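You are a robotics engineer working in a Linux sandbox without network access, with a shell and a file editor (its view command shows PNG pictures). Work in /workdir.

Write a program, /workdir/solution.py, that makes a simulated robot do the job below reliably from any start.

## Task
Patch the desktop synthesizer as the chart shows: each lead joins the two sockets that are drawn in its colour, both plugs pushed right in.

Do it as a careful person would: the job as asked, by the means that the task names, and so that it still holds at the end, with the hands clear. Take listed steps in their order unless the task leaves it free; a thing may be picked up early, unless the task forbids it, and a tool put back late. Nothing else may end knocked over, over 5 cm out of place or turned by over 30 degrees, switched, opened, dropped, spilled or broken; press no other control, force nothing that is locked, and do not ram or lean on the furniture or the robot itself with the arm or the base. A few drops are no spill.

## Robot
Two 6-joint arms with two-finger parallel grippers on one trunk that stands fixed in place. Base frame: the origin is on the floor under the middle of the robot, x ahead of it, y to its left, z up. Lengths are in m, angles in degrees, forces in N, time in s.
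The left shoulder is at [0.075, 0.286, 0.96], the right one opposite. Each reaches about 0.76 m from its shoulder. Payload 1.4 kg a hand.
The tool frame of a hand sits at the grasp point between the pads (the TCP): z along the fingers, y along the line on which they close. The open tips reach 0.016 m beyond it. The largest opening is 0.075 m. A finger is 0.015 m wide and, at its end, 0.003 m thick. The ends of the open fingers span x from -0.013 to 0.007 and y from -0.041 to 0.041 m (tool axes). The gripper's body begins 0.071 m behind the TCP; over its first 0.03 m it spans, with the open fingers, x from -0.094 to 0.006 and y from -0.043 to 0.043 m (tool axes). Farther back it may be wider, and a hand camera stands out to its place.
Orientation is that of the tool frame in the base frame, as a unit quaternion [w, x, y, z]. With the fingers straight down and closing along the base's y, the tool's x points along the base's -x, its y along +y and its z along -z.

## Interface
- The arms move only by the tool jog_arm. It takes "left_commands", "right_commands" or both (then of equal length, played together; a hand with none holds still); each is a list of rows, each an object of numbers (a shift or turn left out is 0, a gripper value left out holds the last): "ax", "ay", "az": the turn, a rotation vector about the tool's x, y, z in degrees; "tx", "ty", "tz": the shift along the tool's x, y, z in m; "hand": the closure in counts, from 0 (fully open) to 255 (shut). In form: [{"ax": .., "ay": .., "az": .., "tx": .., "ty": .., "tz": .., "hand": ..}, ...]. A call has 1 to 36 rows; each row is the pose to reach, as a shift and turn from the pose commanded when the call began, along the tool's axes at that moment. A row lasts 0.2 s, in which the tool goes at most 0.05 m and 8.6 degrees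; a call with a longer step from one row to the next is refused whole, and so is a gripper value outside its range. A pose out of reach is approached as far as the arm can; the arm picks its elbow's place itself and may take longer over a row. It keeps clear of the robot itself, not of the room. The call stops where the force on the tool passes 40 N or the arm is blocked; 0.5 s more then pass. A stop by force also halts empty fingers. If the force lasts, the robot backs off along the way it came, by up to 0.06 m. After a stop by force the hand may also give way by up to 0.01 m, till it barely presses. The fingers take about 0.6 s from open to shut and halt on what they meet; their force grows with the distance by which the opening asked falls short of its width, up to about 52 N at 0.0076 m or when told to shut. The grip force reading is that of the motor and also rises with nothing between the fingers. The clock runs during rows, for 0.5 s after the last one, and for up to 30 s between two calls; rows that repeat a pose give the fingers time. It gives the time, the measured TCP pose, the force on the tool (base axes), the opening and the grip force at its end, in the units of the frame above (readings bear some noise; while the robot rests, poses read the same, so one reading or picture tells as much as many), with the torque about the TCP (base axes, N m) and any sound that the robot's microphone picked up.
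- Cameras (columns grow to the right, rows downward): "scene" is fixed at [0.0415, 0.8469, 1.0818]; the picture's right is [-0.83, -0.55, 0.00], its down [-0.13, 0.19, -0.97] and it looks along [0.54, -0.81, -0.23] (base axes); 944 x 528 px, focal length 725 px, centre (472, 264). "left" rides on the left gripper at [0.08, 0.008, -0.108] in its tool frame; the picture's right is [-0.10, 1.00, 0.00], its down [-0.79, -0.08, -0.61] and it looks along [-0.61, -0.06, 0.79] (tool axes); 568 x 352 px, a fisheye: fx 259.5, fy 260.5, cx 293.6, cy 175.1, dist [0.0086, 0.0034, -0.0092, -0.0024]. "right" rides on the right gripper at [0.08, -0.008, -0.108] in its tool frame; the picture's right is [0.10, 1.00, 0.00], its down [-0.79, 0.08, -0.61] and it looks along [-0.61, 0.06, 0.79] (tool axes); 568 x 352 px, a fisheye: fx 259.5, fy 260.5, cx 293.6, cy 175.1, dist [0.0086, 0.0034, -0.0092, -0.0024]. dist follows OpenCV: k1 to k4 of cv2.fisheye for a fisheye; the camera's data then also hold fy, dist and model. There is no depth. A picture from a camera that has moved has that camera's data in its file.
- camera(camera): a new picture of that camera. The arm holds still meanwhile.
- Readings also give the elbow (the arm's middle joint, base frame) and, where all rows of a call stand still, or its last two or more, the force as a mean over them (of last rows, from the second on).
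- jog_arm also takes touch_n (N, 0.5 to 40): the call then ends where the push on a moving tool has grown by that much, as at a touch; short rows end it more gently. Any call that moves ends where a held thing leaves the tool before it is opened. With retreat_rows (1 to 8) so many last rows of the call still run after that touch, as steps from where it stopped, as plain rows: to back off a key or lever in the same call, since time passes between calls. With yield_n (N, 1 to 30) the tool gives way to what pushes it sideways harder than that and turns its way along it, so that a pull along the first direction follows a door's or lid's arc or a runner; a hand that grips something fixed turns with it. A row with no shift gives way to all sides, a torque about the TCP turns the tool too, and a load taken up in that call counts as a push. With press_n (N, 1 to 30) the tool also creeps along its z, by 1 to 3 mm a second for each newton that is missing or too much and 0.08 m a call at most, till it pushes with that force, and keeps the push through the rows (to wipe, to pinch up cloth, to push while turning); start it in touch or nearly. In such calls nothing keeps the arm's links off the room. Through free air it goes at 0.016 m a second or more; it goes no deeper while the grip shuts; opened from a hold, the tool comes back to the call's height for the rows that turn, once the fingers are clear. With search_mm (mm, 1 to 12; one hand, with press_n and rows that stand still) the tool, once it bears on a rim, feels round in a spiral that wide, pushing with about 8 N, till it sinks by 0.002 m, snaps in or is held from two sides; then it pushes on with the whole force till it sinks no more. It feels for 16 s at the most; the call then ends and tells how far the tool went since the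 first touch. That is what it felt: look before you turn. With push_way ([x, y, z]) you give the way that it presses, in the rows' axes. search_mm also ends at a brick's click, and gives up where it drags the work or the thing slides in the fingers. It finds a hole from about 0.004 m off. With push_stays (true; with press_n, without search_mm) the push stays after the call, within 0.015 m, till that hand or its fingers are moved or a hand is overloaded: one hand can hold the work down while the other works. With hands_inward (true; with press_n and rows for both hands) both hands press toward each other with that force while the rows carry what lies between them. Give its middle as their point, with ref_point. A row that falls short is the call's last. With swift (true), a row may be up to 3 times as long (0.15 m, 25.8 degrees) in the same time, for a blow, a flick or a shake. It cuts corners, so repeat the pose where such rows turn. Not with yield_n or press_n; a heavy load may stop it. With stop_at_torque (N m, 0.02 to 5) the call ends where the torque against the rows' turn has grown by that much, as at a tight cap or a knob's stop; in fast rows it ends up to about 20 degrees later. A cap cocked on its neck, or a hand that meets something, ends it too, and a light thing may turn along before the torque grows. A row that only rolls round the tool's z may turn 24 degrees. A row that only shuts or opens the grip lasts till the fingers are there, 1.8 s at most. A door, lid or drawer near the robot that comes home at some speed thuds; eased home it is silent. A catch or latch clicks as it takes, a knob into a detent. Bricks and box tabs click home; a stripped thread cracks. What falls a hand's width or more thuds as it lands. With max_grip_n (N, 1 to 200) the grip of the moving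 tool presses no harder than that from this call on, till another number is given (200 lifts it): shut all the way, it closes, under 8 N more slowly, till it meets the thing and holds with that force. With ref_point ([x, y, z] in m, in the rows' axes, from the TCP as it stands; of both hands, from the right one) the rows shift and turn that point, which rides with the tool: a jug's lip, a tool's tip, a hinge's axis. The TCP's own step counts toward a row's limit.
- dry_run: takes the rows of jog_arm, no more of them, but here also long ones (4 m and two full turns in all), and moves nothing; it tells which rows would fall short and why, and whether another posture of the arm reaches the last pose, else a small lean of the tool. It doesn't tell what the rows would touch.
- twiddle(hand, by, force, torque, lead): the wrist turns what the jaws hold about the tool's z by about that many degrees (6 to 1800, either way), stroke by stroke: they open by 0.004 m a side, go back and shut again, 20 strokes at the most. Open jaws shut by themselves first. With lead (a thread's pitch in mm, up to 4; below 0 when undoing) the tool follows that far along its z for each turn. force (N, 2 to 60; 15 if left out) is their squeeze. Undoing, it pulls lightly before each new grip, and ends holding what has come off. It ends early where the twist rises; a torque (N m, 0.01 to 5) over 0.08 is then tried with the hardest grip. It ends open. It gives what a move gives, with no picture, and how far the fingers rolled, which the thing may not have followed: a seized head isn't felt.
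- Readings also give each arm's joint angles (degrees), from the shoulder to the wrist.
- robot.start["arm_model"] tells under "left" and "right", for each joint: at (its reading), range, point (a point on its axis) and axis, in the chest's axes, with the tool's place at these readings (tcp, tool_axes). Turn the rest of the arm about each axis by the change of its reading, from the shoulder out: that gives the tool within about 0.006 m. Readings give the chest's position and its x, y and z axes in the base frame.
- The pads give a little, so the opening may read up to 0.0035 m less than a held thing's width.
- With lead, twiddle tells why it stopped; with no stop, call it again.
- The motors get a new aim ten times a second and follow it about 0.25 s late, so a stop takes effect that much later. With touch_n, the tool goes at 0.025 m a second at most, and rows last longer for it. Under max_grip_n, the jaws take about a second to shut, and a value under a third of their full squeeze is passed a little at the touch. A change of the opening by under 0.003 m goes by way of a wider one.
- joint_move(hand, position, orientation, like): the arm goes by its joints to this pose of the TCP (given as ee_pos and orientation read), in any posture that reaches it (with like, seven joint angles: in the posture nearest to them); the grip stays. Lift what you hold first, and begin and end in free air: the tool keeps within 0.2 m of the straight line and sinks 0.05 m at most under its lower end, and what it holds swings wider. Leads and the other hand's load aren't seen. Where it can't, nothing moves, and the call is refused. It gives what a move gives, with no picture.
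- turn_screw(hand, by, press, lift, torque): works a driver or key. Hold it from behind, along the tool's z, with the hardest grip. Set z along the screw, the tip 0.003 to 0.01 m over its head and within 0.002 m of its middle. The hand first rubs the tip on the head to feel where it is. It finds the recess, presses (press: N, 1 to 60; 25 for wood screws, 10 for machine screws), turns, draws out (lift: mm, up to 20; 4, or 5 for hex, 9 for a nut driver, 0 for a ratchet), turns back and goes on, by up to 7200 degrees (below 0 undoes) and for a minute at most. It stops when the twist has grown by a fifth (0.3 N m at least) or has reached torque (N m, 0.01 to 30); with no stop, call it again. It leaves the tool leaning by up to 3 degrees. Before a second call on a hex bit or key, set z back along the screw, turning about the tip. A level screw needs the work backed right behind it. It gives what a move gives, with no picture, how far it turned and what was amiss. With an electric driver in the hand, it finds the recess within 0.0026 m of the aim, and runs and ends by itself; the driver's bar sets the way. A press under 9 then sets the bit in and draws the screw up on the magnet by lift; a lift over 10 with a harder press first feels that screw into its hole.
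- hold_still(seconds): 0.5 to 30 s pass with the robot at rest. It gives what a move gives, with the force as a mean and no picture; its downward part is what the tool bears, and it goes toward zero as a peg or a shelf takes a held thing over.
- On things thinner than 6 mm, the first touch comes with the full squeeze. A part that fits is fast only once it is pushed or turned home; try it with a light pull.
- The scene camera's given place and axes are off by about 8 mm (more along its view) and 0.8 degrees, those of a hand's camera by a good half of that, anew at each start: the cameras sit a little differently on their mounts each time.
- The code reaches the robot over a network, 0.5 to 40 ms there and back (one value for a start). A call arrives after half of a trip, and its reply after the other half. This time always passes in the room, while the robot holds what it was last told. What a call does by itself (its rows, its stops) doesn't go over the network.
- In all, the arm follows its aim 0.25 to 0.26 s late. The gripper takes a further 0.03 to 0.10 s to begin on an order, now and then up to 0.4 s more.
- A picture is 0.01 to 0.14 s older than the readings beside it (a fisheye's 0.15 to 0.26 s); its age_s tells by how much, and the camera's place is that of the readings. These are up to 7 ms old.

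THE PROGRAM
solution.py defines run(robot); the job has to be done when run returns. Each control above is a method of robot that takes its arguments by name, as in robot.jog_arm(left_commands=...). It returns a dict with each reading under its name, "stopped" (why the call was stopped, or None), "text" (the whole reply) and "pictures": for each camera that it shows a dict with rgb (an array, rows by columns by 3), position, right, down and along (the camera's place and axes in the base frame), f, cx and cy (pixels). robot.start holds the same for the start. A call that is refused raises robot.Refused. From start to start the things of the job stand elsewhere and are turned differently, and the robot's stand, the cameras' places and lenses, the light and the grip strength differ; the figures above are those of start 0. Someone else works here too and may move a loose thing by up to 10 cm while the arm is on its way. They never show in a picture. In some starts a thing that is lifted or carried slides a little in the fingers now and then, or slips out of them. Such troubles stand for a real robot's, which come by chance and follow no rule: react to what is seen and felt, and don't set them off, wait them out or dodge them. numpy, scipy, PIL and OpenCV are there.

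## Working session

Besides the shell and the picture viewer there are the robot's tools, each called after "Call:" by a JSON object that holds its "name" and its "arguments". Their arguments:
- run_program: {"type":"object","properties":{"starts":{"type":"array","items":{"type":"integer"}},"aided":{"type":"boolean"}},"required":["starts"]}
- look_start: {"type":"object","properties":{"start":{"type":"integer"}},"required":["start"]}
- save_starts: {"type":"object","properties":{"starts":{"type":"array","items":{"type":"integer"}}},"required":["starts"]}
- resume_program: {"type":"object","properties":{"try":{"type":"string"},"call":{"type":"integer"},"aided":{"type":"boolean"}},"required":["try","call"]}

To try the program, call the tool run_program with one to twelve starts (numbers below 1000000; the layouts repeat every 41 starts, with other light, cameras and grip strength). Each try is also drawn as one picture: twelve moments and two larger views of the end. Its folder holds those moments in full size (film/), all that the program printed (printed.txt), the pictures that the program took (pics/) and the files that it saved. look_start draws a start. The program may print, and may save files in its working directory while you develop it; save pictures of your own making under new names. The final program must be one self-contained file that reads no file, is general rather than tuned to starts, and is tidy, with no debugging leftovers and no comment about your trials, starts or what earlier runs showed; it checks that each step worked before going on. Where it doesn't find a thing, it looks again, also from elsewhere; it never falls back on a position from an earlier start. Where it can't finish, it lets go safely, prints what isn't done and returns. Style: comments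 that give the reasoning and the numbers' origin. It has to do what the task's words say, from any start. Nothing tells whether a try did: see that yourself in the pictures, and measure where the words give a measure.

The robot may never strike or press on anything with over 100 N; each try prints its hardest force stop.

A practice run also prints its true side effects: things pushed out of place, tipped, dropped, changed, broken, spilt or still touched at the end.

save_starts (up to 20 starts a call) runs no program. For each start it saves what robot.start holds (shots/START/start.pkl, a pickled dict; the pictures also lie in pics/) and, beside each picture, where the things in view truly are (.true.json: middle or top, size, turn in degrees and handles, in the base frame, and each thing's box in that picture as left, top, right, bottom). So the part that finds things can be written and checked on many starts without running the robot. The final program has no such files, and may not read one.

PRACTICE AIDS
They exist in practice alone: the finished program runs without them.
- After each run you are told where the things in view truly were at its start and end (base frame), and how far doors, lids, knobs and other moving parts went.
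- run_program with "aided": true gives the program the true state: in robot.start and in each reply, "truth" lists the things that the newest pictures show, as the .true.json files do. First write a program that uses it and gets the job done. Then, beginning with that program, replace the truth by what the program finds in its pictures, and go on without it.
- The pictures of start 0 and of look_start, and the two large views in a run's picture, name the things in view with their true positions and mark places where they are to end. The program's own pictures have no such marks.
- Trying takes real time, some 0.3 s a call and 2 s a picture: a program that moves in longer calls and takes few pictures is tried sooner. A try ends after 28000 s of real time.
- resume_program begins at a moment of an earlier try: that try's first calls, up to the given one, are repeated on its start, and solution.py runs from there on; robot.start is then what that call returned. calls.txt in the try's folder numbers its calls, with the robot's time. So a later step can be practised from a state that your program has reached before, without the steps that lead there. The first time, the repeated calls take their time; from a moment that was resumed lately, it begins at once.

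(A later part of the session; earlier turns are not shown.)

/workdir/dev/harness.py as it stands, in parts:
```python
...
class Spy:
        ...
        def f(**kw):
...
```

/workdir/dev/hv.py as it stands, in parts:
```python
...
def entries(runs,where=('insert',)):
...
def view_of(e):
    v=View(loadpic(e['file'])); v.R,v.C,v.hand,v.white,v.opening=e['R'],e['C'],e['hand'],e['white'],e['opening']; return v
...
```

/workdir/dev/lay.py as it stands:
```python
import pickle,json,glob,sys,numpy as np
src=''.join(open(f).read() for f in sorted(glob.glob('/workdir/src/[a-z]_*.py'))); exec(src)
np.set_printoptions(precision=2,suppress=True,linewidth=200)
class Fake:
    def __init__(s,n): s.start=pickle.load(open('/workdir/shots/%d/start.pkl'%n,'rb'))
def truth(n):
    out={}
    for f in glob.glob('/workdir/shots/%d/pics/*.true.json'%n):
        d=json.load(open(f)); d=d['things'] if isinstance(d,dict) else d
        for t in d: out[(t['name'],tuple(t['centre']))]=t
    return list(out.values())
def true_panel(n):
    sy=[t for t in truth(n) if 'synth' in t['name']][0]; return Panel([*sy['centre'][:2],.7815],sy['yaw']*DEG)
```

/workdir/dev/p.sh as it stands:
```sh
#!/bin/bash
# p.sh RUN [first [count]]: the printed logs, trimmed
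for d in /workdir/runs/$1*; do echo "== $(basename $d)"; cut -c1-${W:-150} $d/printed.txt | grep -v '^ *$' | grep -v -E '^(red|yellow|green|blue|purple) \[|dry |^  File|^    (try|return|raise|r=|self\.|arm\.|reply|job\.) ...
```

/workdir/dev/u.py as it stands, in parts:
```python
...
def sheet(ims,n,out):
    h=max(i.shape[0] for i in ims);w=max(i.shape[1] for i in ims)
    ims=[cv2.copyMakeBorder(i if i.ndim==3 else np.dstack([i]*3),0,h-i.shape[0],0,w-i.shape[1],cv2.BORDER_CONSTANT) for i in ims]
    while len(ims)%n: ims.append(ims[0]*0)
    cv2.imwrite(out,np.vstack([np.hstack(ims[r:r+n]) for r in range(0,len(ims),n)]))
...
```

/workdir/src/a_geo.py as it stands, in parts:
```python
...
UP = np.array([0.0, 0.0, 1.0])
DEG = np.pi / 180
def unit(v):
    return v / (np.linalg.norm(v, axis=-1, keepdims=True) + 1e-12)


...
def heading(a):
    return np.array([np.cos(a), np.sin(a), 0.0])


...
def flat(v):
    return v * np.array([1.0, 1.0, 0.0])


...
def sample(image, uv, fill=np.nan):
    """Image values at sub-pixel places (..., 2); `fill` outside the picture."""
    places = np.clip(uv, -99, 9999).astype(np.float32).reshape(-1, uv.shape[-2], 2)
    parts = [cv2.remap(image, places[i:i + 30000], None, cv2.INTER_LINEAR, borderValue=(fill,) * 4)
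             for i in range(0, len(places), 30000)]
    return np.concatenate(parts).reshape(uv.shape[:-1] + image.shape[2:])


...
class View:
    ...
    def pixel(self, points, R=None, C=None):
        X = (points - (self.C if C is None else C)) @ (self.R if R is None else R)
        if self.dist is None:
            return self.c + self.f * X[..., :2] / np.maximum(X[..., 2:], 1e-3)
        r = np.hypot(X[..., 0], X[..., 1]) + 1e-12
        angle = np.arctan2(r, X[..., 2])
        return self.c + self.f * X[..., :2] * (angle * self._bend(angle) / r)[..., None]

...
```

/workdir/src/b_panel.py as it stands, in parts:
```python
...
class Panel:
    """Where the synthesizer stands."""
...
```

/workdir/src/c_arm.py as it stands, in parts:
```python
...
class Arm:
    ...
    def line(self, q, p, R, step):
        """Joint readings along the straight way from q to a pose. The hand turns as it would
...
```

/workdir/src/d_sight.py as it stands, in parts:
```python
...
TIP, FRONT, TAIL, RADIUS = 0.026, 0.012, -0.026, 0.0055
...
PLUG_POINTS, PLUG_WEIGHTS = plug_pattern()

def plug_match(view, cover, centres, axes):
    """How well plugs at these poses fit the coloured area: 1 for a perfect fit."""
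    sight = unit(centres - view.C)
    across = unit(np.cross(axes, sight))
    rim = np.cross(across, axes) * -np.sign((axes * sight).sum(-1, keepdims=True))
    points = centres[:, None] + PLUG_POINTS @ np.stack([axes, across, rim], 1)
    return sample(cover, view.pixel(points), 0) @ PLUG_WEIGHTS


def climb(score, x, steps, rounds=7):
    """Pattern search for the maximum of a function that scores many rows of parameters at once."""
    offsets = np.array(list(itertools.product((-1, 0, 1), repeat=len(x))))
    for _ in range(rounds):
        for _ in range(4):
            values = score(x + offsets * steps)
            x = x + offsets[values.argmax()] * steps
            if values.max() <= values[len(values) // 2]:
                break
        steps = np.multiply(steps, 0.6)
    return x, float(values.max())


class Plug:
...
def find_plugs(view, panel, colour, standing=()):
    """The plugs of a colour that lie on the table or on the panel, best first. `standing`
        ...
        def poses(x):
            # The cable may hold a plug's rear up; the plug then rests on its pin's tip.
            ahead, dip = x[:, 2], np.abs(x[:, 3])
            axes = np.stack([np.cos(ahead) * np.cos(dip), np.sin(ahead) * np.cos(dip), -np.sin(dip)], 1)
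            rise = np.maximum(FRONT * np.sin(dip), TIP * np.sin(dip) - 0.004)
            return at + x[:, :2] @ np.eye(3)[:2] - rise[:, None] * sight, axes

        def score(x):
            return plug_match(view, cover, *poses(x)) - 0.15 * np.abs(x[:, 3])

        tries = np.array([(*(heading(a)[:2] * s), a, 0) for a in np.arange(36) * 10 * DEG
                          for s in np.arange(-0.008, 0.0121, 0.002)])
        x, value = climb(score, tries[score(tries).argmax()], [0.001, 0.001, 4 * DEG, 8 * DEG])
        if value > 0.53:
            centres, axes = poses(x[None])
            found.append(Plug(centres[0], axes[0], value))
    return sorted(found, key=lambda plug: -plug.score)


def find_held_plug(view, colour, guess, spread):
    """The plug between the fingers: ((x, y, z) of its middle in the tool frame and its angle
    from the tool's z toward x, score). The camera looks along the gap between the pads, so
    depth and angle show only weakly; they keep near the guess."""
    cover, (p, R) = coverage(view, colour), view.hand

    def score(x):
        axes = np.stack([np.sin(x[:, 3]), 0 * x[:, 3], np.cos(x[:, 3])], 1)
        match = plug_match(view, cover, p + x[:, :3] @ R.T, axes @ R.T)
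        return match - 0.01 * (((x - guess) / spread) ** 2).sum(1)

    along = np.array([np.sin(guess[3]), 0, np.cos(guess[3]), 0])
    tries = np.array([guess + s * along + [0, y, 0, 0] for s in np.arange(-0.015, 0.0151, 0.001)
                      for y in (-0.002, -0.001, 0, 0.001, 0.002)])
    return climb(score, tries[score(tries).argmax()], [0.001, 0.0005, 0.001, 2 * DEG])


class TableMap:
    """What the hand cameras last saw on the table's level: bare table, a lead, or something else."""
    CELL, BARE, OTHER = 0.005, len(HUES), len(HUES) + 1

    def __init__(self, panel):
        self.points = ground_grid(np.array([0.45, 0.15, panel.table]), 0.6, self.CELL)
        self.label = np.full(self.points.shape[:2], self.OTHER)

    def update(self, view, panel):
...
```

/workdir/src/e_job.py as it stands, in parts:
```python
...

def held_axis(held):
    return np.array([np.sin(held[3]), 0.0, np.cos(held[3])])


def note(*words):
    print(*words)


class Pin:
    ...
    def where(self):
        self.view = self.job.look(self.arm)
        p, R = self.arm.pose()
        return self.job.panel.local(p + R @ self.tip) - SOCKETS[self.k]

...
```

View /workdir/tmp/a.png

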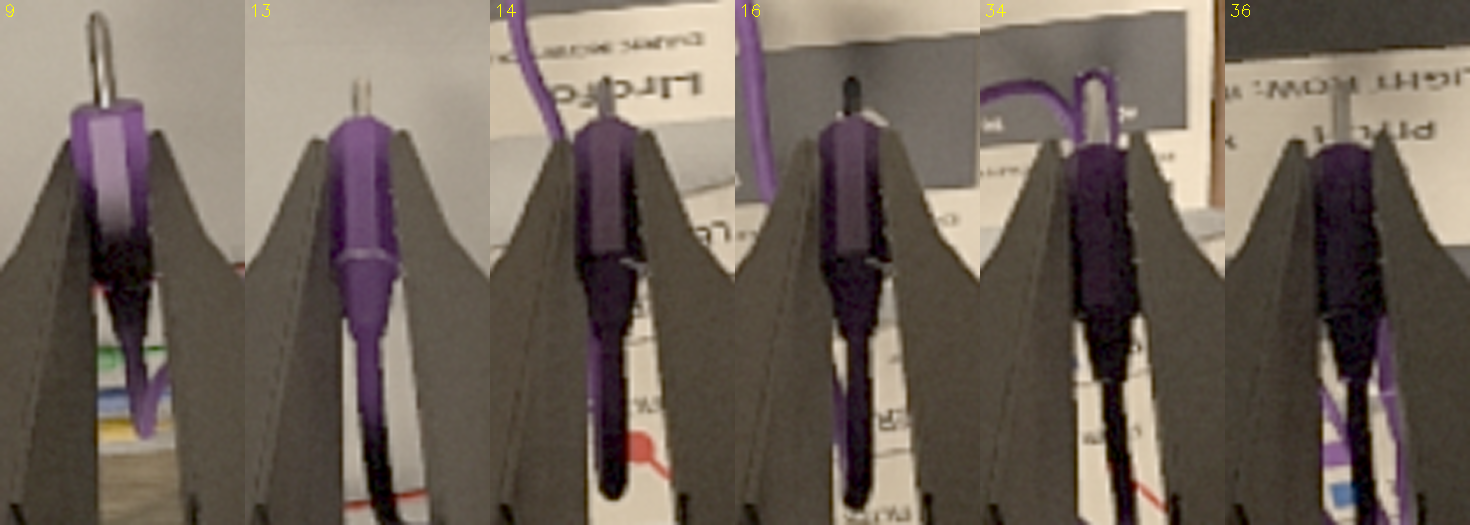

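```bash
cd /workdir; dev/p.sh 035_start2 1 75 | grep -v -E 'r[0-9]+ - '; cd dev; python3 - <<'EOF'
from hv import *
E=entries(['035_start4'])
print(E[0]['near'][1])
E=entries(['028','029','030','031','035'])
import collections
print(collections.Counter((e['run'],e['near'][1]['name'][:3] if e['near'] else None) for e in E))
EOF
```

```text
== 035_start2
chart: {'red': (1, 10), 'yellow': (5, 14), 'green': (4, 11), 'blue': (6, 13), 'purple': (0, 8)}
#20 overview right [ 0.3  -0.15]
#22 patch purple
#23  stage right purple [ 0.364 -0.255]/-177 1
#23   pick right purple [ 0.364 -0.255]/-177 1
#36   lay right purple 0.335 [ 0.611 -0.02   0.742]
#45  pick left purple [0.42 0.09]/180
#48      l6 - pur [-13.5   2.2  70.9] tilt 69 lean 0
#51      l7 - pur [-0.7  1.2 34.2] tilt 69 lean 0
#54      l8 - pur [-2.9  2.1 16.5] tilt 69 lean -0
#58  tip_up purple 1
#60      l9 18/18 4/4 h0 pur [-0.   1.6  7.1] tilt 48 lean 22
#62      l10 18/18 9/9 h0 pur [0.9 1.8 7.1] tilt 48 lean 22
#66      l11 18/18 17/17 h4 pur [-6.3  2.2 14.5] tilt 6 lean 16
   reached [ 6.1 22.6] aim [ 3. 24.]
#69      l12 18/18 12/12 h2 pur [-6.5  1.5 14.3] tilt 15 lean 8
#69  lay left purple 0.25 [0.372 0.263 0.747]
#73  insert purple 0
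#75      l13 26/27 58/59 h14 pur [-7.6 -0.4 14.5] tilt 4 lean 27 off [ 3.  1. 61.]
      held [-8.7 -1.2 12.6] 27.3 score 0.03
#77      l14 24/25 61/63 h12 pur [-6.8 -0.1 14.3] tilt 4 lean 27 off [ -1. -15.  32.]
#79      l15 18/24 60/64 h8 pur [-6.8  0.1 13.7] tilt 4 lean 27 off [ -1. -16.  26.]
      touch [ -0.2 -14.8   1.9] tip [ 1.8 -1.4 38.6]
#81      l16 20/23 55/57 h11 pur [-6.7  0.3 14.5] tilt 4 lean 27 off [-2. -3. 29.]
      hover [0.1 0.7 3.7] goal [0. 0. 0.]
#83      l17 17/21 53/56 h10 pur [-6.9  0.2 14.6] tilt 5 lean 28 off [-0. -1. 20.]
      landed [ 1.3  2.6 -5.2]
#84      l18 17/21 52/56 h10 pur [-6.9  0.2 14.6] tilt 5 lean 28 off [-0. -1. 20.]
   |#85 heard: snap
#86      l19 15/19 54/59 h9 pur [-6.8  0.2 14.4] tilt 5 lean 28 off [-0. -1. 12.]
      pushed 0 [  1.3   2.9 -13.3] True [ 1.  -0.4 20.5]
#90      l20 31/32 65/67 h11 
#91  overview left [0.372 0.263 0.747]
#93      l21 - 
#94  pick left purple [0.403 0.264]/-168
#97      l22 - pur [-4.4 -1.4 63.9] tilt 61 lean 0
#100      l23 - pur [ 0.1 -2.8 29.7] tilt 61 lean -0
#103      l24 - pur [-1.6 -2.4 12.6] tilt 61 lean -0
#107  tip_up purple -1.0
#109      l25 16/18 7/9 h0 pur [ 1.9 -0.7  3.6] tilt 40 lean 21
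#111      l26 15/18 10/12 h2 pur [ 2.5 -0.6  3.5] tilt 40 lean 22
#115      l27 15/18 15/17 h2 pur [ 2.  -1.5  3.1] tilt 27 lean 20
   reached [25.1 17.8] aim [ 3. 24.]
#117      l28 15/18 24/24 h4 pur [ 1.5 -1.1  3.7] tilt 26 lean 16
   reached [-7.2 28.5] aim [-5.  31.2]
#120      l29 18/18 17/18 h1 pur [ 1.8 -1.2  4. ] tilt 42 lean 0
#120  insert purple 8
#122      l30 22/28 70/71 h11 pur [ 0.7 -0.6  3.6] tilt 16 lean 27 off [ -2. -12.  66.]
      held [-3.5 -1.3 18.9] 26.6 score 0.47
#124      l31 16/22 62/63 h9 pur [0.5 0.1 4.1] tilt 16 lean 26 off [  0. -24.  45.]
#126      l32 11/17 52/52 h5 pur [ 0.6 -0.5  3.7] tilt 20 lean 23 off [  2. -39.  22.]
      touch [  3.1 -31.4 -16.4] tip [18.4 -0.  20.1]
#128      l33 15/20 59/59 h10 pur [ 0.4 -0.2  4.2] tilt 16 lean 27 off [ 1.  8. 24.]
      hover [ 1.1 -1.2  1.7] goal [0. 0. 0.]
#130      l34 12/19 57/57 h10 pur [ 0.8 -0.   4. ] tilt 16 lean 27 off [ 0.  8. 21.]
      landed [ 0.  -0.5 -1.3]
#132      l35 15/21 59/59 h11 pur [0.4 0.1 3.8] tilt 16 lean 27 off [ 0. 10. 25.]
      hover [0.5 1.1 2.4] goal [0.  2.5 0. ]
#134      l36 13/19 57/57 h10 pur [ 1.  -0.1  3.9] tilt 16 lean 26 off [ 0.  8. 21.]
      landed [-0.1 -0.5 -1.2]
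#136      l37 17/21 59/61 h10 pur [0.5 0.2 4. ] tilt 16 lean 27 off [ 1. 12. 25.]
      hover [0.8 3.1 2.6] goal [0. 3. 0.]
#138      l38 14/21 59/59 h10 pur [0.3 0.3 3.5] tilt 16 lean 27 off [ 1. 12. 25.]
      landed [0.8 3.2 2.1]
#140      l39 15/20 60/60 h10 pur [1.5 0.2 4.2] tilt 16 lean 27 off [-1.  5. 25.]
      hover [-0.7 -3.   3.2] goal [ 0. -4.  0.]
#142      l40 13/19 59/59 h10 pur [ 0.5 -0.3  3.2] tilt 16 lean 27 off [ 0.  5. 25.]
      landed [-0.4 -3.5  1.9]
#144      l41 16/21 60/61 h11 pur [1.  0.3 3.7] tilt 16 lean 26 off [-3.  9. 26.]
      hover [-2.3  0.9  3.6] goal [-2.  2.  0.]
#146      l42 14/19 59/60 h11 pur [ 0.9 -0.5  3.9] tilt 16 lean 27 off [-2. 10. 24.]
{'name': 'purple patch plug', 'centre': [0.588, 0.429, 0.843], 'size': [0.011, 0.011, 0.052], 'yaw': -11.0, 'tilt': 10, 'foot_top_z': [0.817, 0.87]}Traceback (most recent call last):
  File "<stdin>", line 4, in <module>
  File "/workdir/dev/hv.py", line 11, in entries
    if where and not (e['where'] and e['where'][-1] in where): continue
                      ~^^^^^^^^^
KeyError: 'where'
```

```bash
cd /workdir/dev; sed -i "s/if where and not (e\['where'\] and/if where and not (e.get('where') and/" hv.py; cat > t_out.py <<'EOF'
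from hv import *
E={e['tag'][1]:e for e in entries(['035_start4'],None) if e['tag'][0]=='left'}
ims=[]
for i,th in ((9,73),(13,17),(14,17),(29,62),(34,33),(36,33)):
    e=E[i]; v=view_of(e); p,R=v.hand; c=p+R@e['near'][0]; a=R@np.array([np.sin(th*DEG),0,np.cos(th*DEG)]); y=R[:,1]
    al,ac=np.meshgrid(np.arange(32,-36,-.1)*1e-3,np.arange(-10,10,.1)*1e-3,indexing='ij')
    uv=v.pixel(c+al[...,None]*a+ac[...,None]*y).astype(np.float32)
    im=cv2.remap(v.rgb[:,:,::-1].copy(),uv,None,cv2.INTER_CUBIC); im=(255*(im/255.)**.6).astype(np.uint8)
    for s in (26,12,-16,-26): r=int((32-s)*10); cv2.line(im,(0,r),(30,r),(0,255,255)); cv2.line(im,(170,r),(200,r),(0,255,255))
    for w in (-5.5,-4,-2,0,2,4,5.5): cv2.line(im,(int(100+w*10),660),(int(100+w*10),680),(0,255,0))
    ims.append(im)
sheet(ims,6,'/workdir/tmp/a.png')
EOF
python3 t_out.py
```

```text
(no output)
```

View /workdir/tmp/a.png

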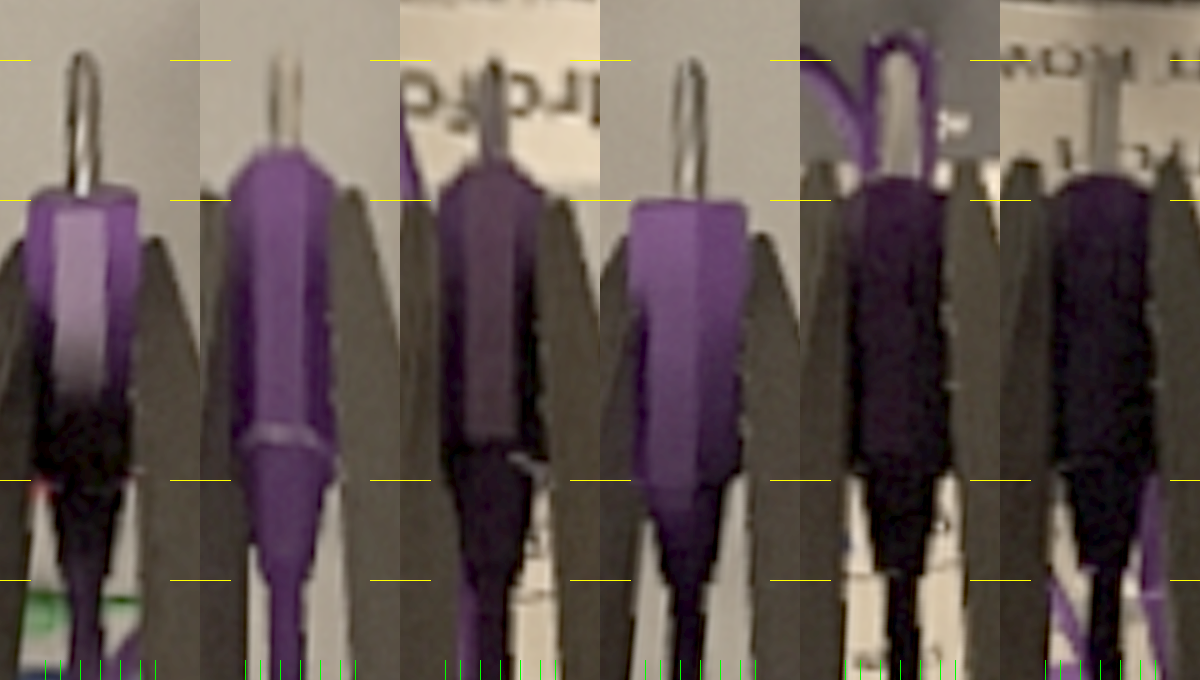

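```bash
cd /workdir; python3 - <<'EOF'
s=open('src/d_sight.py').read()
a=s.index('def find_held_plug'); b=s.index('class TableMap')
s=s[:a]+'''def held_outline():
    """Pairs of test points astride those parts of a plug's outline that show between and beyond
    the fingers (as in plug_pattern), their weights, and which of them belong to the pin."""
    rows = []
    for s in (-1, 1):
        rows += [(12, s * 5.3 * np.sin(a), 5.3 * np.cos(a), 0.8, 0, 1.5) for a in (0.2, 0.5, 0.8)]
        rows += [(-16 - d, s * (4.3 - 0.19 * d), 0, 0, s * 0.55, 1) for d in (2, 4, 6, 8, 9.5)]
        rows += [(-16, s * 4.9, -1.5, -1, 0, 1), (-26, s * 2.3, -0.8, -1.2, 0, 3), (-28, s * 1.6, 0, 0, s * 0.55, 1)]
        rows += [(d, s * 1.75, 0, 0, s * 0.7, 0.6) for d in (19, 22)] + [(26, s * 0.5, 0, 1, 0, 1.5)]
    rows = np.array(rows, float)
    points, step = rows[:, :3] * 1e-3, np.c_[rows[:, 3:5], 0 * rows[:, 0]] * 1e-3
    return np.vstack([points - step, points + step]), rows[:, 5] / rows[:, 5].sum(), rows[:, 0] > 12


OUTLINE, OUTLINE_WEIGHTS, ON_PIN = held_outline()


def held_axis(held):
    return np.stack([np.sin(held[..., 3]), 0 * held[..., 3], np.cos(held[..., 3])], -1)


def held_tip(held):
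    return held[..., :3] + TIP * held_axis(held)


def find_held_plug(views, guess, spread, touch=None):
    """The plug between the fingers: ((x, y, z) of its middle in the tool frame and its angle
    from the tool's z toward x, score).

    In the fingers' shadow its colour is lost, but it is darker than what lies behind it; the
    bright pin may be either. The camera looks along the gap between the pads, so distance and
    angle can be told apart only with `touch`, a plane (point, normal) on which the tip lies."""
    images = [cv2.GaussianBlur((v.rgb / v.white).min(-1).astype(np.float32), (0, 0), 0.5) for v in views]

    def match(x):
        total = 0
        for view, image in zip(views, images):
            p, R = view.hand
            points = outline_points(view, OUTLINE, p + x[:, :3] @ R.T, held_axis(x) @ R.T)
            inner, outer = np.split(sample(image, view.pixel(points), 0), 2, axis=1)
            step = (outer - inner) / (outer + inner + 0.5)
            total = total + np.where(ON_PIN, np.abs(step), step) @ OUTLINE_WEIGHTS
        return total / len(views)

    def pose(y):
        # Searched as tip and angle, with the tip's distance as a direction of its own.
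        tip = held_tip(guess) + y[:, :3] @ axes
        if touch is not None:
            tip = tip - axes[2] * (((tip - touch[0]) @ touch[1]) / (axes[2] @ touch[1]))[:, None]
        x = np.c_[tip, guess[3] + y[:, 3]]
        x[:, :3] -= TIP * held_axis(x)
        return x

    def score(y):
        x = pose(y)
        return match(x) - 0.004 * (((x - guess) / spread) ** 2).sum(1)

    p, R = views[-1].hand
    sight = unit(held_tip(guess) - (views[-1].C - p) @ R)
    axes = np.array([np.cross([0, 1, 0], sight), [0, 1, 0], sight])
    free = touch is None
    tries = np.array(list(itertools.product(np.arange(-0.014, 0.0141, 0.0007), np.arange(-0.0024, 0.0025, 0.0008),
                                            np.arange(-2, 2.1) * 0.005 * free, np.arange(-24, 25, 4) * DEG)))
    y, _ = climb(score, tries[score(tries).argmax()], [0.0004, 0.0004, 0.002, 2 * DEG], 5)
    return pose(y[None])[0], float(match(pose(y[None]))[0])


'''+s[b:]
s=s.replace('''def plug_match(view, cover, centres, axes):
    """How well plugs at these poses fit the coloured area: 1 for a perfect fit."""
    sight = unit(centres - view.C)
    across = unit(np.cross(axes, sight))
    rim = np.cross(across, axes) * -np.sign((axes * sight).sum(-1, keepdims=True))
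    points = centres[:, None] + PLUG_POINTS @ np.stack([axes, across, rim], 1)
    return sample(cover, view.pixel(points), 0) @ PLUG_WEIGHTS
''','''def outline_points(view, pattern, centres, axes):
    """Where a pattern's test points lie for plugs at these poses."""
    sight = unit(centres - view.C)
    across = unit(np.cross(axes, sight))
    rim = np.cross(across, axes) * -np.sign((axes * sight).sum(-1, keepdims=True))
    return centres[:, None] + pattern @ np.stack([axes, across, rim], 1)


def plug_match(view, cover, centres, axes):
    """How well plugs at these poses fit the coloured area: 1 for a perfect fit."""
    return sample(cover, view.pixel(outline_points(view, PLUG_POINTS, centres, axes)), 0) @ PLUG_WEIGHTS
''')
open('src/d_sight.py','w').write(s)
s=open('src/e_job.py').read()
a=s.index('def held_axis'); b=s.index('def note(')
s=s[:a]+s[b:]
open('src/e_job.py','w').write(s)
EOF
cd dev; cat > t_held.py <<'EOF'
from hv import *
import time
def holds(runs):
    out=[]; E=entries(runs,('tip_up','insert')); cur=[]
    for e in E:
        inhand=e['near'] is not None and np.linalg.norm(e['near'][0])<.03 and e['opening']<.013
        if not inhand: continue
        if e['where'][-1]=='tip_up':
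            if len(cur)>1: out.append(cur)
            cur=[e]
        elif cur and cur[0]['run']==e['run']: cur.append(e)
    if len(cur)>1: out.append(cur)
    res=[]
    for h in out:
        th=np.arange(0,70,.5); cost=sum((np.abs(th-e['lean'])-e['near'][1]['tilt'])**2 for e in h[:4]); t=th[cost.argmin()]
        res.append((h,np.r_[np.mean([e['near'][0] for e in h[1:5]],0),t*DEG]))
    return res
if __name__=='__main__':
  for h,T in holds(sys.argv[1:]):
    V=[view_of(e) for e in h[1:4]]; G=np.array([-.005,0,.014,27*DEG]); S=np.array([.005,.0015,.006,10*DEG]); f=lambda x:'%s %5.1f'%(np.round((held_tip(x)-held_tip(T))*1e3,1),(x[3]-T[3])/DEG)
    t=time.time(); a,s=find_held_plug(V[:1],G,S); t=time.time()-t
    n=np.array([np.sin(27*DEG),0,np.cos(27*DEG)]); b,s2=find_held_plug(V,G,S,(held_tip(T),n)); c,s3=find_held_plug(V[:1],G,S,(held_tip(T),n))
    print(h[0]['run'],h[1]['tag'][1],h[0]['near'][1]['name'][:3],(T[:3]*1e3).round(1),'%.0f'%(T[3]/DEG),'| free',f(a),'%.2f'%s,'| touch',f(b),'%.2f'%s2,'| 1v',f(c),'%.1fs'%t)
EOF
python3 t_held.py 028 029 030 031 035
```

```text
028_start4 16 red [-5.7 16.2  2.2] 70 | free [ -9.3 -15.   33.7] -45.6 0.14 | touch [-14.6 -15.3   7.4] -45.3 0.09 | 1v [-10.8 -16.7   5.5] -26.5 0.2s
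028_start5 13 red [-6.6  0.3 19. ] 31 | free [-1.  -0.7  4.4]   3.2 0.36 | touch [-0.6 -0.3  0.3]  -5.3 0.32 | 1v [-1.1 -0.3  0.6]  -6.4 0.1s
030_start2 14 red [-8.3  0.  16.9] 30 | free [-1.1 -0.7  4.3]   3.6 0.31 | touch [-1.7  0.   0.9]  -7.3 0.28 | 1v [-2.5 -0.1  1.3]  -9.1 0.1s
030_start4 14 red [-6.9 -0.2 18.9] 25 | free [-1.2 -0.3  2. ]   2.3 0.39 | touch [-0.3 -0.1  0.1]   1.3 0.32 | 1v [-0.3 -0.1  0.2]   1.2 0.1s
035_start2 13 pur [-7.  -0.  14.2] 23 | free [-2.9 -0.7  6.4]   3.7 0.32 | touch [-0.8 -0.1  0.4]  -4.0 0.25 | 1v [-1.  -0.1  0.5]  -4.3 0.2s
035_start2 30 pur [ 0.6 -0.3  3.9] 42 | free [-1.3 -0.3  4. ]   3.0 0.25 | touch [ 2.4 -0.  -1.2]   9.5 0.25 | 1v [ 2.3 -0.3 -1.2]  11.6 0.1s
035_start4 14 pur [-2.7  0.1 12.7] 17 | free [-1.5 -0.8  2.2]   2.5 0.33 | touch [-0.8 -0.5  0.4]   1.0 0.32 | 1v [-0.7 -0.5  0.3]   1.2 0.1s
035_start4 34 pur [-7.4 -0.4 10. ] 33 | free [-0.8 -0.2  2.3]   6.0 0.50 | touch [-3.1  0.5  1.6]  -7.8 0.38 | 1v [-3.6  0.5  1.8]  -8.5 0.1s
```

```bash
cd /workdir; sed -i 's|            step = (outer - inner) / (outer + inner + 0.5)|            step = outer - inner|; s|images = \[cv2.GaussianBlur((v.rgb / v.white).min(-1).astype(np.float32), (0, 0), 0.5) for v in views\]|images = [cv2.GaussianBlur((v.rgb / v.white).min(-1).astype(np.float32), (0, 0), 0.5) for v in views]|' src/d_sight.py; cd dev; python3 t_held.py 028_start5 030 031 035; cat > t_out2.py <<'EOF'
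from t_held import *
# where the edges truly lie, relative to the model, per view
H=holds(['028_start5','030','035'])
for h,T in H:
    out=[]
    for e in h[:6]:
        v=view_of(e); p,R=v.hand; im=cv2.GaussianBlur((v.rgb/v.white).min(-1).astype(np.float32),(0,0),.5)
        x,_=find_held_plug([v],T,np.array([.005,.002,.005,.2*DEG]),(held_tip(T),held_axis(T)))
        row=[]
        for name,sel,ax in (('rim',lambda P:abs(P[:,0]-.012)<1e-4,0),('sh',lambda P:abs(P[:,0]+.016)<1e-4,0),('end',lambda P:abs(P[:,0]+.026)<1e-4,0),('tip',lambda P:P[:,0]>.025,0),('taperw',lambda P:(P[:,0]<-.017)&(P[:,0]>-.0258),1)):
            n=len(OUTLINE)//2; M=(OUTLINE[:n]+OUTLINE[n:])/2; m=sel(M); ds=np.arange(-3,3.01,.1)*1e-3; sc=[]
            for d in ds:
                O=OUTLINE.copy(); O[:,ax]+=d*(1 if ax==0 else np.sign(O[:,1]))
                P=outline_points(v,O,(p+R@x[:3])[None],(R@held_axis(x))[None]); a,b=np.split(sample(im,v.pixel(P),0)[0],2); st=(b-a)[m]; sc.append(np.abs(st).sum() if name=='tip' else st.sum())
            row.append(ds[np.argmax(sc)]*1e3)
        out.append(row)
    print(h[0]['run'],'%.0f'%(T[3]/DEG),'rim sh end tip w',np.median(out,0).round(1),np.std(out,0).round(1))
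EOF
python3 t_out2.py
```

```text
028_start5 13 red [-6.6  0.3 19. ] 31 | free [ 0.6 -0.5  1.7]   2.7 0.59 | touch [ 0.8 -0.3 -0.4]  -2.3 0.54 | 1v [ 1.3 -0.3 -0.6]  -1.0 0.2s
030_start2 14 red [-8.3  0.  16.9] 30 | free [ 0.8 -0.5  1.5]   3.5 0.48 | touch [ 0.1 -0.1 -0.1]  -3.7 0.41 | 1v [ 1.9 -0.2 -1. ]   0.9 0.1s
030_start4 14 red [-6.9 -0.2 18.9] 25 | free [-0.1 -0.2  0.3]   2.3 0.60 | touch [ 0.3 -0.2 -0.1]   2.7 0.46 | 1v [-0.  -0.2  0. ]   1.6 0.1s
035_start2 13 pur [-7.  -0.  14.2] 23 | free [-0.9 -0.4  2.9]   1.7 0.51 | touch [ 0.2 -0.2 -0.1]  -1.9 0.37 | 1v [ 0.2 -0.2 -0.1]  -1.4 0.1s
035_start2 30 pur [ 0.6 -0.3  3.9] 42 | free [-0.  -0.1  1.9]   2.7 0.36 | touch [ 1.8  0.  -0.9]   4.2 0.35 | 1v [ 1.6 -0.1 -0.8]   4.8 0.1s
035_start4 14 pur [-2.7  0.1 12.7] 17 | free [-0.7 -0.5  1.5]   3.3 0.51 | touch [-0.5 -0.4  0.3]   1.3 0.46 | 1v [-0.3 -0.3  0.2]   1.7 0.1s
035_start4 34 pur [-7.4 -0.4 10. ] 33 | free [-0.6  0.1  1.4]   2.7 0.74 | touch [ 0.3  0.3 -0.2]   1.5 0.56 | 1v [-2.1  0.4  1.1]  -5.1 0.1s
028_start5 31 rim sh end tip w [-0.2 -0.6  1.   0.1 -0.2] [0.1 1.3 0.2 0.3 0. ]
030_start2 30 rim sh end tip w [-0.3  0.2  0.9  1.1 -0.3] [0.1 0.4 0.8 1.  0.1]
030_start4 25 rim sh end tip w [-0.  -0.4  0.1  0.7  0.2] [0.2 0.5 1.2 1.5 0. ]
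035_start2 23 rim sh end tip w [-0.2  0.2  0.7  0.3 -0.2] [0.4 1.  0.2 1.7 0.1]
035_start2 42 rim sh end tip w [-0.1  1.   1.2  0.3 -0.3] [0.1 1.6 0.2 1.  0.2]
035_start4 17 rim sh end tip w [-0.1  0.4  0.3  1.2  0.1] [1.2 1.2 0.3 1.1 0. ]
035_start4 33 rim sh end tip w [-0.1  0.8  0.7  0.6 -0. ] [1.  1.5 0.2 0.9 0.1]
```

```bash
cd /workdir; python3 - <<'EOF'
s=open('src/d_sight.py').read()
s=s.replace("rows += [(12, s * 5.3 * np.sin(a), 5.3 * np.cos(a), 0.8, 0, 1.5) for a in (0.2, 0.5, 0.8)]","rows += [(11.9, s * 5.3 * np.sin(a), 5.3 * np.cos(a), 0.8, 0, 1.5) for a in (0.2, 0.5, 0.8)]")
s=s.replace("s * (4.3 - 0.19 * d), 0, 0, s * 0.55, 1) for d in (2, 4, 6, 8, 9.5)]","s * (4.2 - 0.19 * d), 0, 0, s * 0.55, 1) for d in (2, 4, 6, 7.5, 8.5)]")
s=s.replace("[(-16, s * 4.9, -1.5, -1, 0, 1), (-26, s * 2.3, -0.8, -1.2, 0, 3)","[(-15.7, s * 4.9, -1.5, -1, 0, 1), (-25.3, s * 2.3, -0.8, -1.2, 0, 3)")
s=s.replace("[(26, s * 0.5, 0, 1, 0, 1.5)]","[(26.4, s * 0.5, 0, 1, 0, 1.5)]")
s=s.replace("return match(x) - 0.004 *","return match(x) - 0.003 *")
open('src/d_sight.py','w').write(s)
EOF
cd dev; python3 t_held.py 028_start5 030 031 035; cat > t_held2.py <<'EOF'
from t_held import *
S=np.array([.008,.0015,.008,20*DEG])
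for h,T in holds(['028_start5','030','035']):
    r=np.array([(lambda a:np.r_[(held_tip(a)-held_tip(T))*1e3,(a[3]-T[3])/DEG])(find_held_plug([view_of(e)],np.array([-.005,0,.014,27*DEG]),S)[0]) for e in h[:8]])
    print(h[0]['run'],'%.0f'%(T[3]/DEG),'x',r[:,0].round(0),'th',r[:,3].round(0))
for e in entries(['028','030','035'],('tip_up',)):
    if e['near'] is None or e['lean']<20.5 or e['near'][1]['tilt']<35: continue
    T=np.r_[e['near'][0],(e['lean']+e['near'][1]['tilt'])*DEG]
    a,s=find_held_plug([view_of(e)],np.array([.001,0,.007,76*DEG]),S)
    print(e['run'],e['tag'][1],(T[:3]*1e3).round(1),'%.0f'%(T[3]/DEG),'err',((a-T)[:3]*1e3).round(1),'%.0f'%((a-T)[3]/DEG),'%.2f'%s)
EOF
python3 t_held2.py
```

```text
028_start5 13 red [-6.6  0.3 19. ] 31 | free [ 1.5 -0.3 -0.8]   0.3 0.60 | touch [ 1.1 -0.3 -0.5]  -0.5 0.57 | 1v [ 1.3 -0.4 -0.7]   0.5 0.2s
030_start2 14 red [-8.3  0.  16.9] 30 | free [ 1.2 -0.3  0.1]   1.7 0.48 | touch [ 2.3 -0.3 -1.2]   2.5 0.44 | 1v [ 1.5 -0.2 -0.8]   0.5 0.1s
030_start4 14 red [-6.9 -0.2 18.9] 25 | free [ 1.4  0.1 -2.6]   1.5 0.61 | touch [ 0.3 -0.2 -0.1]   2.6 0.46 | 1v [ 0.5 -0.2 -0.2]   3.1 0.1s
035_start2 13 pur [-7.  -0.  14.2] 23 | free [ 0.  -0.3  1. ]   1.2 0.53 | touch [ 0.7 -0.2 -0.3]  -0.0 0.39 | 1v [ 0.7 -0.2 -0.4]   0.3 0.1s
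035_start2 30 pur [ 0.6 -0.3  3.9] 42 | free [-0.3 -0.   1.7]   0.7 0.36 | touch [ 0.8  0.2 -0.4]  -0.7 0.37 | 1v [ 0.9  0.  -0.5]   1.6 0.1s
035_start4 14 pur [-2.7  0.1 12.7] 17 | free [ 0.7 -0.2 -1.8]   1.7 0.51 | touch [-0.4 -0.3  0.2]   1.6 0.47 | 1v [ 0.  -0.4 -0. ]   3.5 0.1s
035_start4 34 pur [-7.4 -0.4 10. ] 33 | free [ 0.4  0.3 -0.8]   1.0 0.78 | touch [-0.   0.2  0. ]   0.5 0.59 | 1v [-0.1  0.2  0.1]   1.3 0.1s
028_start5 31 x [ 1.  1.  1. 12.  1.  4.  3.  1.] th [ 1.  1. -3. 25.  1. 15.  8.  0.]
030_start2 30 x [1. 1. 9. 6. 7. 8.] th [ 1.  2. 23. 16. 19. 19.]
030_start4 25 x [1. 1. 1. 8. 9. 4. 4. 8.] th [ 1.  2. -0. 13.  6. 14. 12. 12.]
035_start2 23 x [1. 0. 0. 0. 2. 1. 1. 5.] th [ 3.  1.  3.  1. 10. -5. -6. 16.]
035_start2 42 x [  0.   0.   0.   1.  -2.   1. -14. -12.] th [ -2.   1.  -2.   1.  -9.   2. -30. -28.]
035_start4 17 x [0. 1. 0. 0. 7. 0. 1. 1.] th [-2.  1.  1. -2. 17. -2. -4. -4.]
035_start4 33 x [ 0.  0.  7.  0. -0.  0. -0. -0.] th [-1.  1. 10.  0.  1.  0. -1. -2.]
028_start2 9 [-3.   1.2 12.4] 90 err [ 4.5 -1.1 -7.4] 7 0.20
028_start2 10 [-2.7  1.3 11.9] 91 err [ 23.8   0.4 -13.5] -37 0.30
028_start4 9 [27.4  3.6  8.5] 100 err [-17.6  -3.3  -5.8] 4 0.40
028_start4 10 [27.1  4.6  7.3] 103 err [-16.7  -4.3   4.5] -18 0.29
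028_start4 11 [15.2  4.2 -3.1] 158 err [ 0.4 -3.5  4. ] -102 0.22
028_start4 12 [13.5  4.3 -2.6] 159 err [-7.4 -4.1  5.3] -76 0.23
028_start4 13 [12.   4.8 -1.7] 159 err [-3.  -3.4  4.8] -81 0.24
028_start4 14 [7.1 9.9 0.5] 159 err [-18.7 -10.6  16.7] -59 0.30
028_start5 8 [ 2.3 -1.3 11.2] 92 err [ 1.5  1.1 -4.2] 2 0.39
028_start5 9 [ 3.3 -0.9 11.5] 91 err [  3.9   1.1 -11.1] 11 0.43
030_start2 9 [ 0.   1.4 11.5] 91 err [ 0.4 -1.6 -0.8] -0 0.21
030_start2 10 [-0.6  1.8 11.5] 91 err [ 5.1 -1.7 -9. ] 8 0.25
030_start4 9 [ 1.2  1.4 11.4] 101 err [ 3.1 -1.5 -4.4] -0 0.41
030_start4 10 [ 1.3  2.  11.1] 100 err [ 5.9 -1.8 -9.3] 5 0.35
035_start2 9 [-0.   1.6  7.1] 70 err [ 0.9 -1.7 -1.2] -1 0.32
035_start2 10 [0.9 1.8 7.1] 70 err [-0.6 -1.8 -0.3] 0 0.31
035_start2 25 [ 1.9 -0.7  3.6] 61 err [0.2 0.5 0. ] -6 0.47
035_start2 26 [ 2.5 -0.6  3.5] 62 err [-1.   0.4  1.1] -8 0.37
035_start4 9 [0.9 1.2 8.3] 73 err [ 3.6 -1.1 -5.7] 7 0.50
035_start4 10 [1.  1.5 8.3] 73 err [ 3.6 -1.4 -4.7] 1 0.55
035_start4 29 [3.2 0.8 3.3] 62 err [ 1.5 -0.9 -2.1] -3 0.56
035_start4 30 [4.1 0.8 2.5] 61 err [ 1.3 -0.8 -2.1] -2 0.50
```

```bash
cd /workdir/dev; cat > t_pick.py <<'EOF'
from hv import *
E=[e for e in entries(sys.argv[1:],('pick',)) if e['near'] is not None]
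for e in E:
    v=view_of(e); P=Panel(*e['panel']); d,t,c=e['near']; col=t['name'].split()[0]
    f=find_plugs(v,P,col,[k for k,x in e['seated'].items() if x==col])
    if not f: print(e['run'],e['tag'],'none'); continue
    b=min(f,key=lambda q:np.linalg.norm(q.centre-c)); a=unit(flat(b.axis)); err=b.centre-c
    print(e['run'],e['tag'][0][0],e['tag'][1],col[:3],'h %.0f'%(d[2]*1e3),'dip true %d est %.0f'%(90-t['tilt'],-np.arcsin(b.axis[2])/DEG),'z %.1f/%.1f'%((c[2]-P.table)*1e3,(b.centre[2]-P.table)*1e3),'along %.1f side %.1f'%(err@a*1e3,err@np.cross(UP,a)*1e3),'%.2f'%b.score)
EOF
python3 t_pick.py 030 035
```

```text
030_start1 r 6 red h 74 dip true 0 est 0 z 3.5/5.5 along -7.5 side -3.5 0.79
030_start1 r 7 red h 37 dip true 0 est 0 z 3.5/5.5 along -19.8 side -5.2 0.56
030_start1 r 8 red h 21 dip true 0 est 0 z 3.5/5.5 along -2.0 side -4.7 0.92
030_start1 ('right', 9) none
030_start2 l 6 red h 74 dip true 0 est 0 z 3.5/5.5 along 2.5 side 3.2 0.97
030_start2 l 7 red h 39 dip true 0 est 0 z 3.5/5.5 along 1.7 side 2.1 0.99
030_start2 l 8 red h 22 dip true 0 est 0 z 3.5/5.5 along 1.4 side 1.2 0.98
030_start4 l 6 red h 75 dip true 0 est 1 z 3.5/5.6 along 1.5 side 0.1 0.98
030_start4 l 7 red h 40 dip true 0 est 0 z 3.5/5.5 along 0.7 side -0.2 1.00
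030_start4 l 8 red h 17 dip true 0 est 1 z 3.5/5.7 along 3.0 side 0.9 0.97
035_start2 r 6 pur h 72 dip true 0 est 0 z 3.5/5.5 along 13.2 side 7.2 0.98
035_start2 r 7 pur h 37 dip true 0 est 0 z 3.5/5.5 along 14.2 side 4.5 0.95
035_start2 r 8 pur h 21 dip true 0 est 0 z 3.5/5.5 along 14.6 side 3.4 0.88
035_start2 l 6 pur h 71 dip true 21 est 0 z 8.5/5.5 along 1.7 side 2.1 0.98
035_start2 l 7 pur h 34 dip true 21 est 0 z 8.5/5.5 along 0.5 side 1.0 0.95
035_start2 l 8 pur h 17 dip true 21 est 0 z 8.5/5.5 along 1.8 side 1.8 0.95
035_start2 l 22 pur h 64 dip true 29 est 0 z 12.5/5.5 along 0.2 side -2.2 0.98
035_start2 l 23 pur h 30 dip true 29 est 0 z 12.5/5.5 along 0.2 side -1.3 0.96
035_start2 l 24 pur h 13 dip true 29 est 0 z 12.5/5.5 along 0.1 side -0.3 0.89
035_start4 r 6 pur h 74 dip true 0 est 0 z 3.5/5.5 along 3.3 side 2.4 0.99
035_start4 r 7 pur h 39 dip true 0 est 0 z 3.5/5.5 along 3.7 side 0.4 0.99
035_start4 r 8 pur h 21 dip true 0 est 0 z 3.5/5.5 along 3.9 side 0.1 0.94
035_start4 l 6 pur h 71 dip true 17 est 0 z 7.5/5.5 along -0.8 side 0.3 0.99
035_start4 l 7 pur h 37 dip true 17 est 0 z 7.5/5.5 along 0.2 side 1.6 1.00
035_start4 l 8 pur h 17 dip true 17 est 0 z 7.5/5.5 along 0.1 side 1.7 0.94
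035_start4 l 26 pur h 63 dip true 29 est 0 z 12.5/5.5 along -6.0 side 0.4 0.99
035_start4 l 27 pur h 29 dip true 29 est 3 z 12.5/6.1 along -5.6 side -0.1 0.97
035_start4 l 28 pur h 13 dip true 29 est 2 z 12.5/5.8 along -5.3 side -1.1 0.99
```

```bash
cd /workdir; python3 - <<'EOF'
s=open('src/d_sight.py').read()
a=s.index('def held_outline'); b=s.index('def held_axis')
blk=s[a:b]; s=s[:a]+s[b:]
blk=blk.replace('held_outline','fine_outline').replace('''"""Pairs of test points astride those parts of a plug's outline that show between and beyond
    the fingers (as in plug_pattern), their weights, and which of them belong to the pin."""''','''"""Pairs of test points astride those parts of a plug's outline that tell its length, and that
    also show between the fingers; their weights, and which of them belong to the pin."""''')
a=s.index('def outline_points')
s=s[:a]+blk+s[a:]
s=s.replace('''def climb(score''','''def darkness_image(views):
    """Every plastic is dark in at least one of red, green and blue. Of several views from the
    same hand, the brightest shows what it holds against the clearest ground."""
    image = np.max([(v.rgb / v.white).min(-1) for v in views], 0)
    return cv2.GaussianBlur(image.astype(np.float32), (0, 0), 0.5)


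def outline_match(view, image, centres, axes):
    """The mean step in brightness across the outline; the shiny pin's may go either way."""
    inner, outer = np.split(sample(image, view.pixel(outline_points(view, OUTLINE, centres, axes)), 0), 2, axis=1)
    return np.where(ON_PIN, np.abs(outer - inner), outer - inner) @ OUTLINE_WEIGHTS


def climb(score''')
a=s.index('    images = [cv2.Gauss'); b=s.index('    def pose(y):')
s=s[:a]+'''    image, (p, R) = darkness_image(views), views[-1].hand

    def match(x):
        return outline_match(views[-1], image, p + x[:, :3] @ R.T, held_axis(x) @ R.T)

'''+s[b:]
s=s.replace('''    p, R = views[-1].hand
    sight =''','''    sight =''')
s=s.replace('''        if value > 0.53:
''','''        if value > 0.53:
            if distance < 0.22:       # so near, the outline's length tells the dip
                image = darkness_image([view])

                def fine(x):
                    return outline_match(view, image, *poses(x)) + 0.5 * plug_match(view, cover, *poses(x))

                tries = np.array([(*(x[:2] + heading(x[2])[:2] * s), x[2], dip)
                                  for s in np.arange(-0.006, 0.0061, 0.0005) for dip in np.arange(0, 46, 3) * DEG])
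                x, _ = climb(fine, tries[fine(tries).argmax()], [0.0004, 0.0004, 2 * DEG, 2 * DEG], 4)
''')
open('src/d_sight.py','w').write(s)
EOF
cd dev; python3 t_pick.py 030_start2 030_start4 035 | cut -c5-; python3 - <<'EOF'
from t_held import *
S=np.array([.008,.0015,.008,20*DEG])
for h,T in holds(['028_start5','030','035']):
    V=[view_of(e) for e in h[1:7]]
    r=np.array([(lambda a:np.r_[(held_tip(a)-held_tip(T))*1e3,(a[3]-T[3])/DEG])(find_held_plug(V[:n],np.array([-.005,0,.014,27*DEG]),S)[0]) for n in (1,2,3,5)])
    print(h[0]['run'],'%.0f'%(T[3]/DEG),'x',r[:,0].round(1),'z',r[:,2].round(1),'th',r[:,3].round(0))
EOF
```

```text
start2 l 6 red h 74 dip true 0 est 0 z 3.5/5.5 along 2.5 side 3.3 0.97
start2 l 7 red h 39 dip true 0 est 0 z 3.5/5.5 along 1.6 side 2.2 0.99
start2 l 8 red h 22 dip true 0 est 0 z 3.5/5.5 along 1.5 side 1.3 0.98
start4 l 6 red h 75 dip true 0 est 0 z 3.5/5.6 along 0.9 side 0.3 0.98
start4 l 7 red h 40 dip true 0 est 4 z 3.5/6.2 along 0.8 side -0.2 1.00
start4 l 8 red h 17 dip true 0 est 4 z 3.5/6.3 along 3.2 side 0.9 0.97
start2 r 6 pur h 72 dip true 0 est 0 z 3.5/5.5 along 13.3 side 7.3 0.98
start2 r 7 pur h 37 dip true 0 est 0 z 3.5/5.5 along 14.7 side 4.5 0.95
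start2 r 8 pur h 21 dip true 0 est 0 z 3.5/5.5 along 14.6 side 3.8 0.88
start2 l 6 pur h 71 dip true 21 est 21 z 8.5/10.9 along 5.1 side 1.7 0.98
start2 l 7 pur h 34 dip true 21 est 13 z 8.5/8.1 along 1.5 side 0.5 0.95
start2 l 8 pur h 17 dip true 21 est 18 z 8.5/9.4 along 4.2 side 1.4 0.95
start2 l 22 pur h 64 dip true 29 est 29 z 12.5/14.2 along 3.9 side -2.8 0.98
start2 l 23 pur h 30 dip true 29 est 14 z 12.5/8.4 along 1.8 side -1.7 0.96
start2 l 24 pur h 13 dip true 29 est 21 z 12.5/10.9 along 3.2 side -0.7 0.89
start4 r 6 pur h 74 dip true 0 est 0 z 3.5/5.5 along 3.7 side 2.4 0.99
start4 r 7 pur h 39 dip true 0 est 0 z 3.5/5.5 along 4.2 side 0.5 0.99
start4 r 8 pur h 21 dip true 0 est 0 z 3.5/5.5 along 4.1 side -0.0 0.94
start4 l 6 pur h 71 dip true 17 est 23 z 7.5/11.7 along 3.2 side -0.5 0.99
start4 l 7 pur h 37 dip true 17 est 18 z 7.5/9.5 along 2.3 side 1.1 1.00
start4 l 8 pur h 17 dip true 17 est 19 z 7.5/10.2 along 2.9 side 1.2 0.94
start4 l 26 pur h 63 dip true 29 est 38 z 12.5/17.6 along -0.2 side 0.4 0.99
start4 l 27 pur h 29 dip true 29 est 12 z 12.5/7.9 along -3.7 side 0.1 0.97
start4 l 28 pur h 13 dip true 29 est 31 z 12.5/15.0 along 1.7 side -1.9 0.99
028_start5 31 x [1.2 1.2 1.3 1.4] z [-0.  -0.2 -0.4 -0.5] th [1. 1. 1. 1.]
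030_start2 30 x [1.1 1.1 1.3 1. ] z [ 0.1  0.4 -0.2  0.3] th [2. 2. 1. 1.]
030_start4 25 x [1.2 1.3 1.3 1.4] z [-2.1 -2.5 -2.5 -2.9] th [2. 1. 1. 1.]
035_start2 23 x [ 0.   0.1 -0.1  0.1] z [1.  0.7 1.1 0.9] th [1. 1. 1. 1.]
035_start2 42 x [0.1 0.2 0.5 0.3] z [0.8 0.6 0.3 0.7] th [ 1. -1. -0. -0.]
035_start4 17 x [0.9 0.1 0.2 0.3] z [-2.1 -1.7 -1.9 -2.2] th [ 1. -1. -1. -1.]
035_start4 33 x [ 0.4  0.3 -0.  -0. ] z [-0.8 -1.3 -1.1 -1.1] th [ 1. -3. -3. -3.]
```

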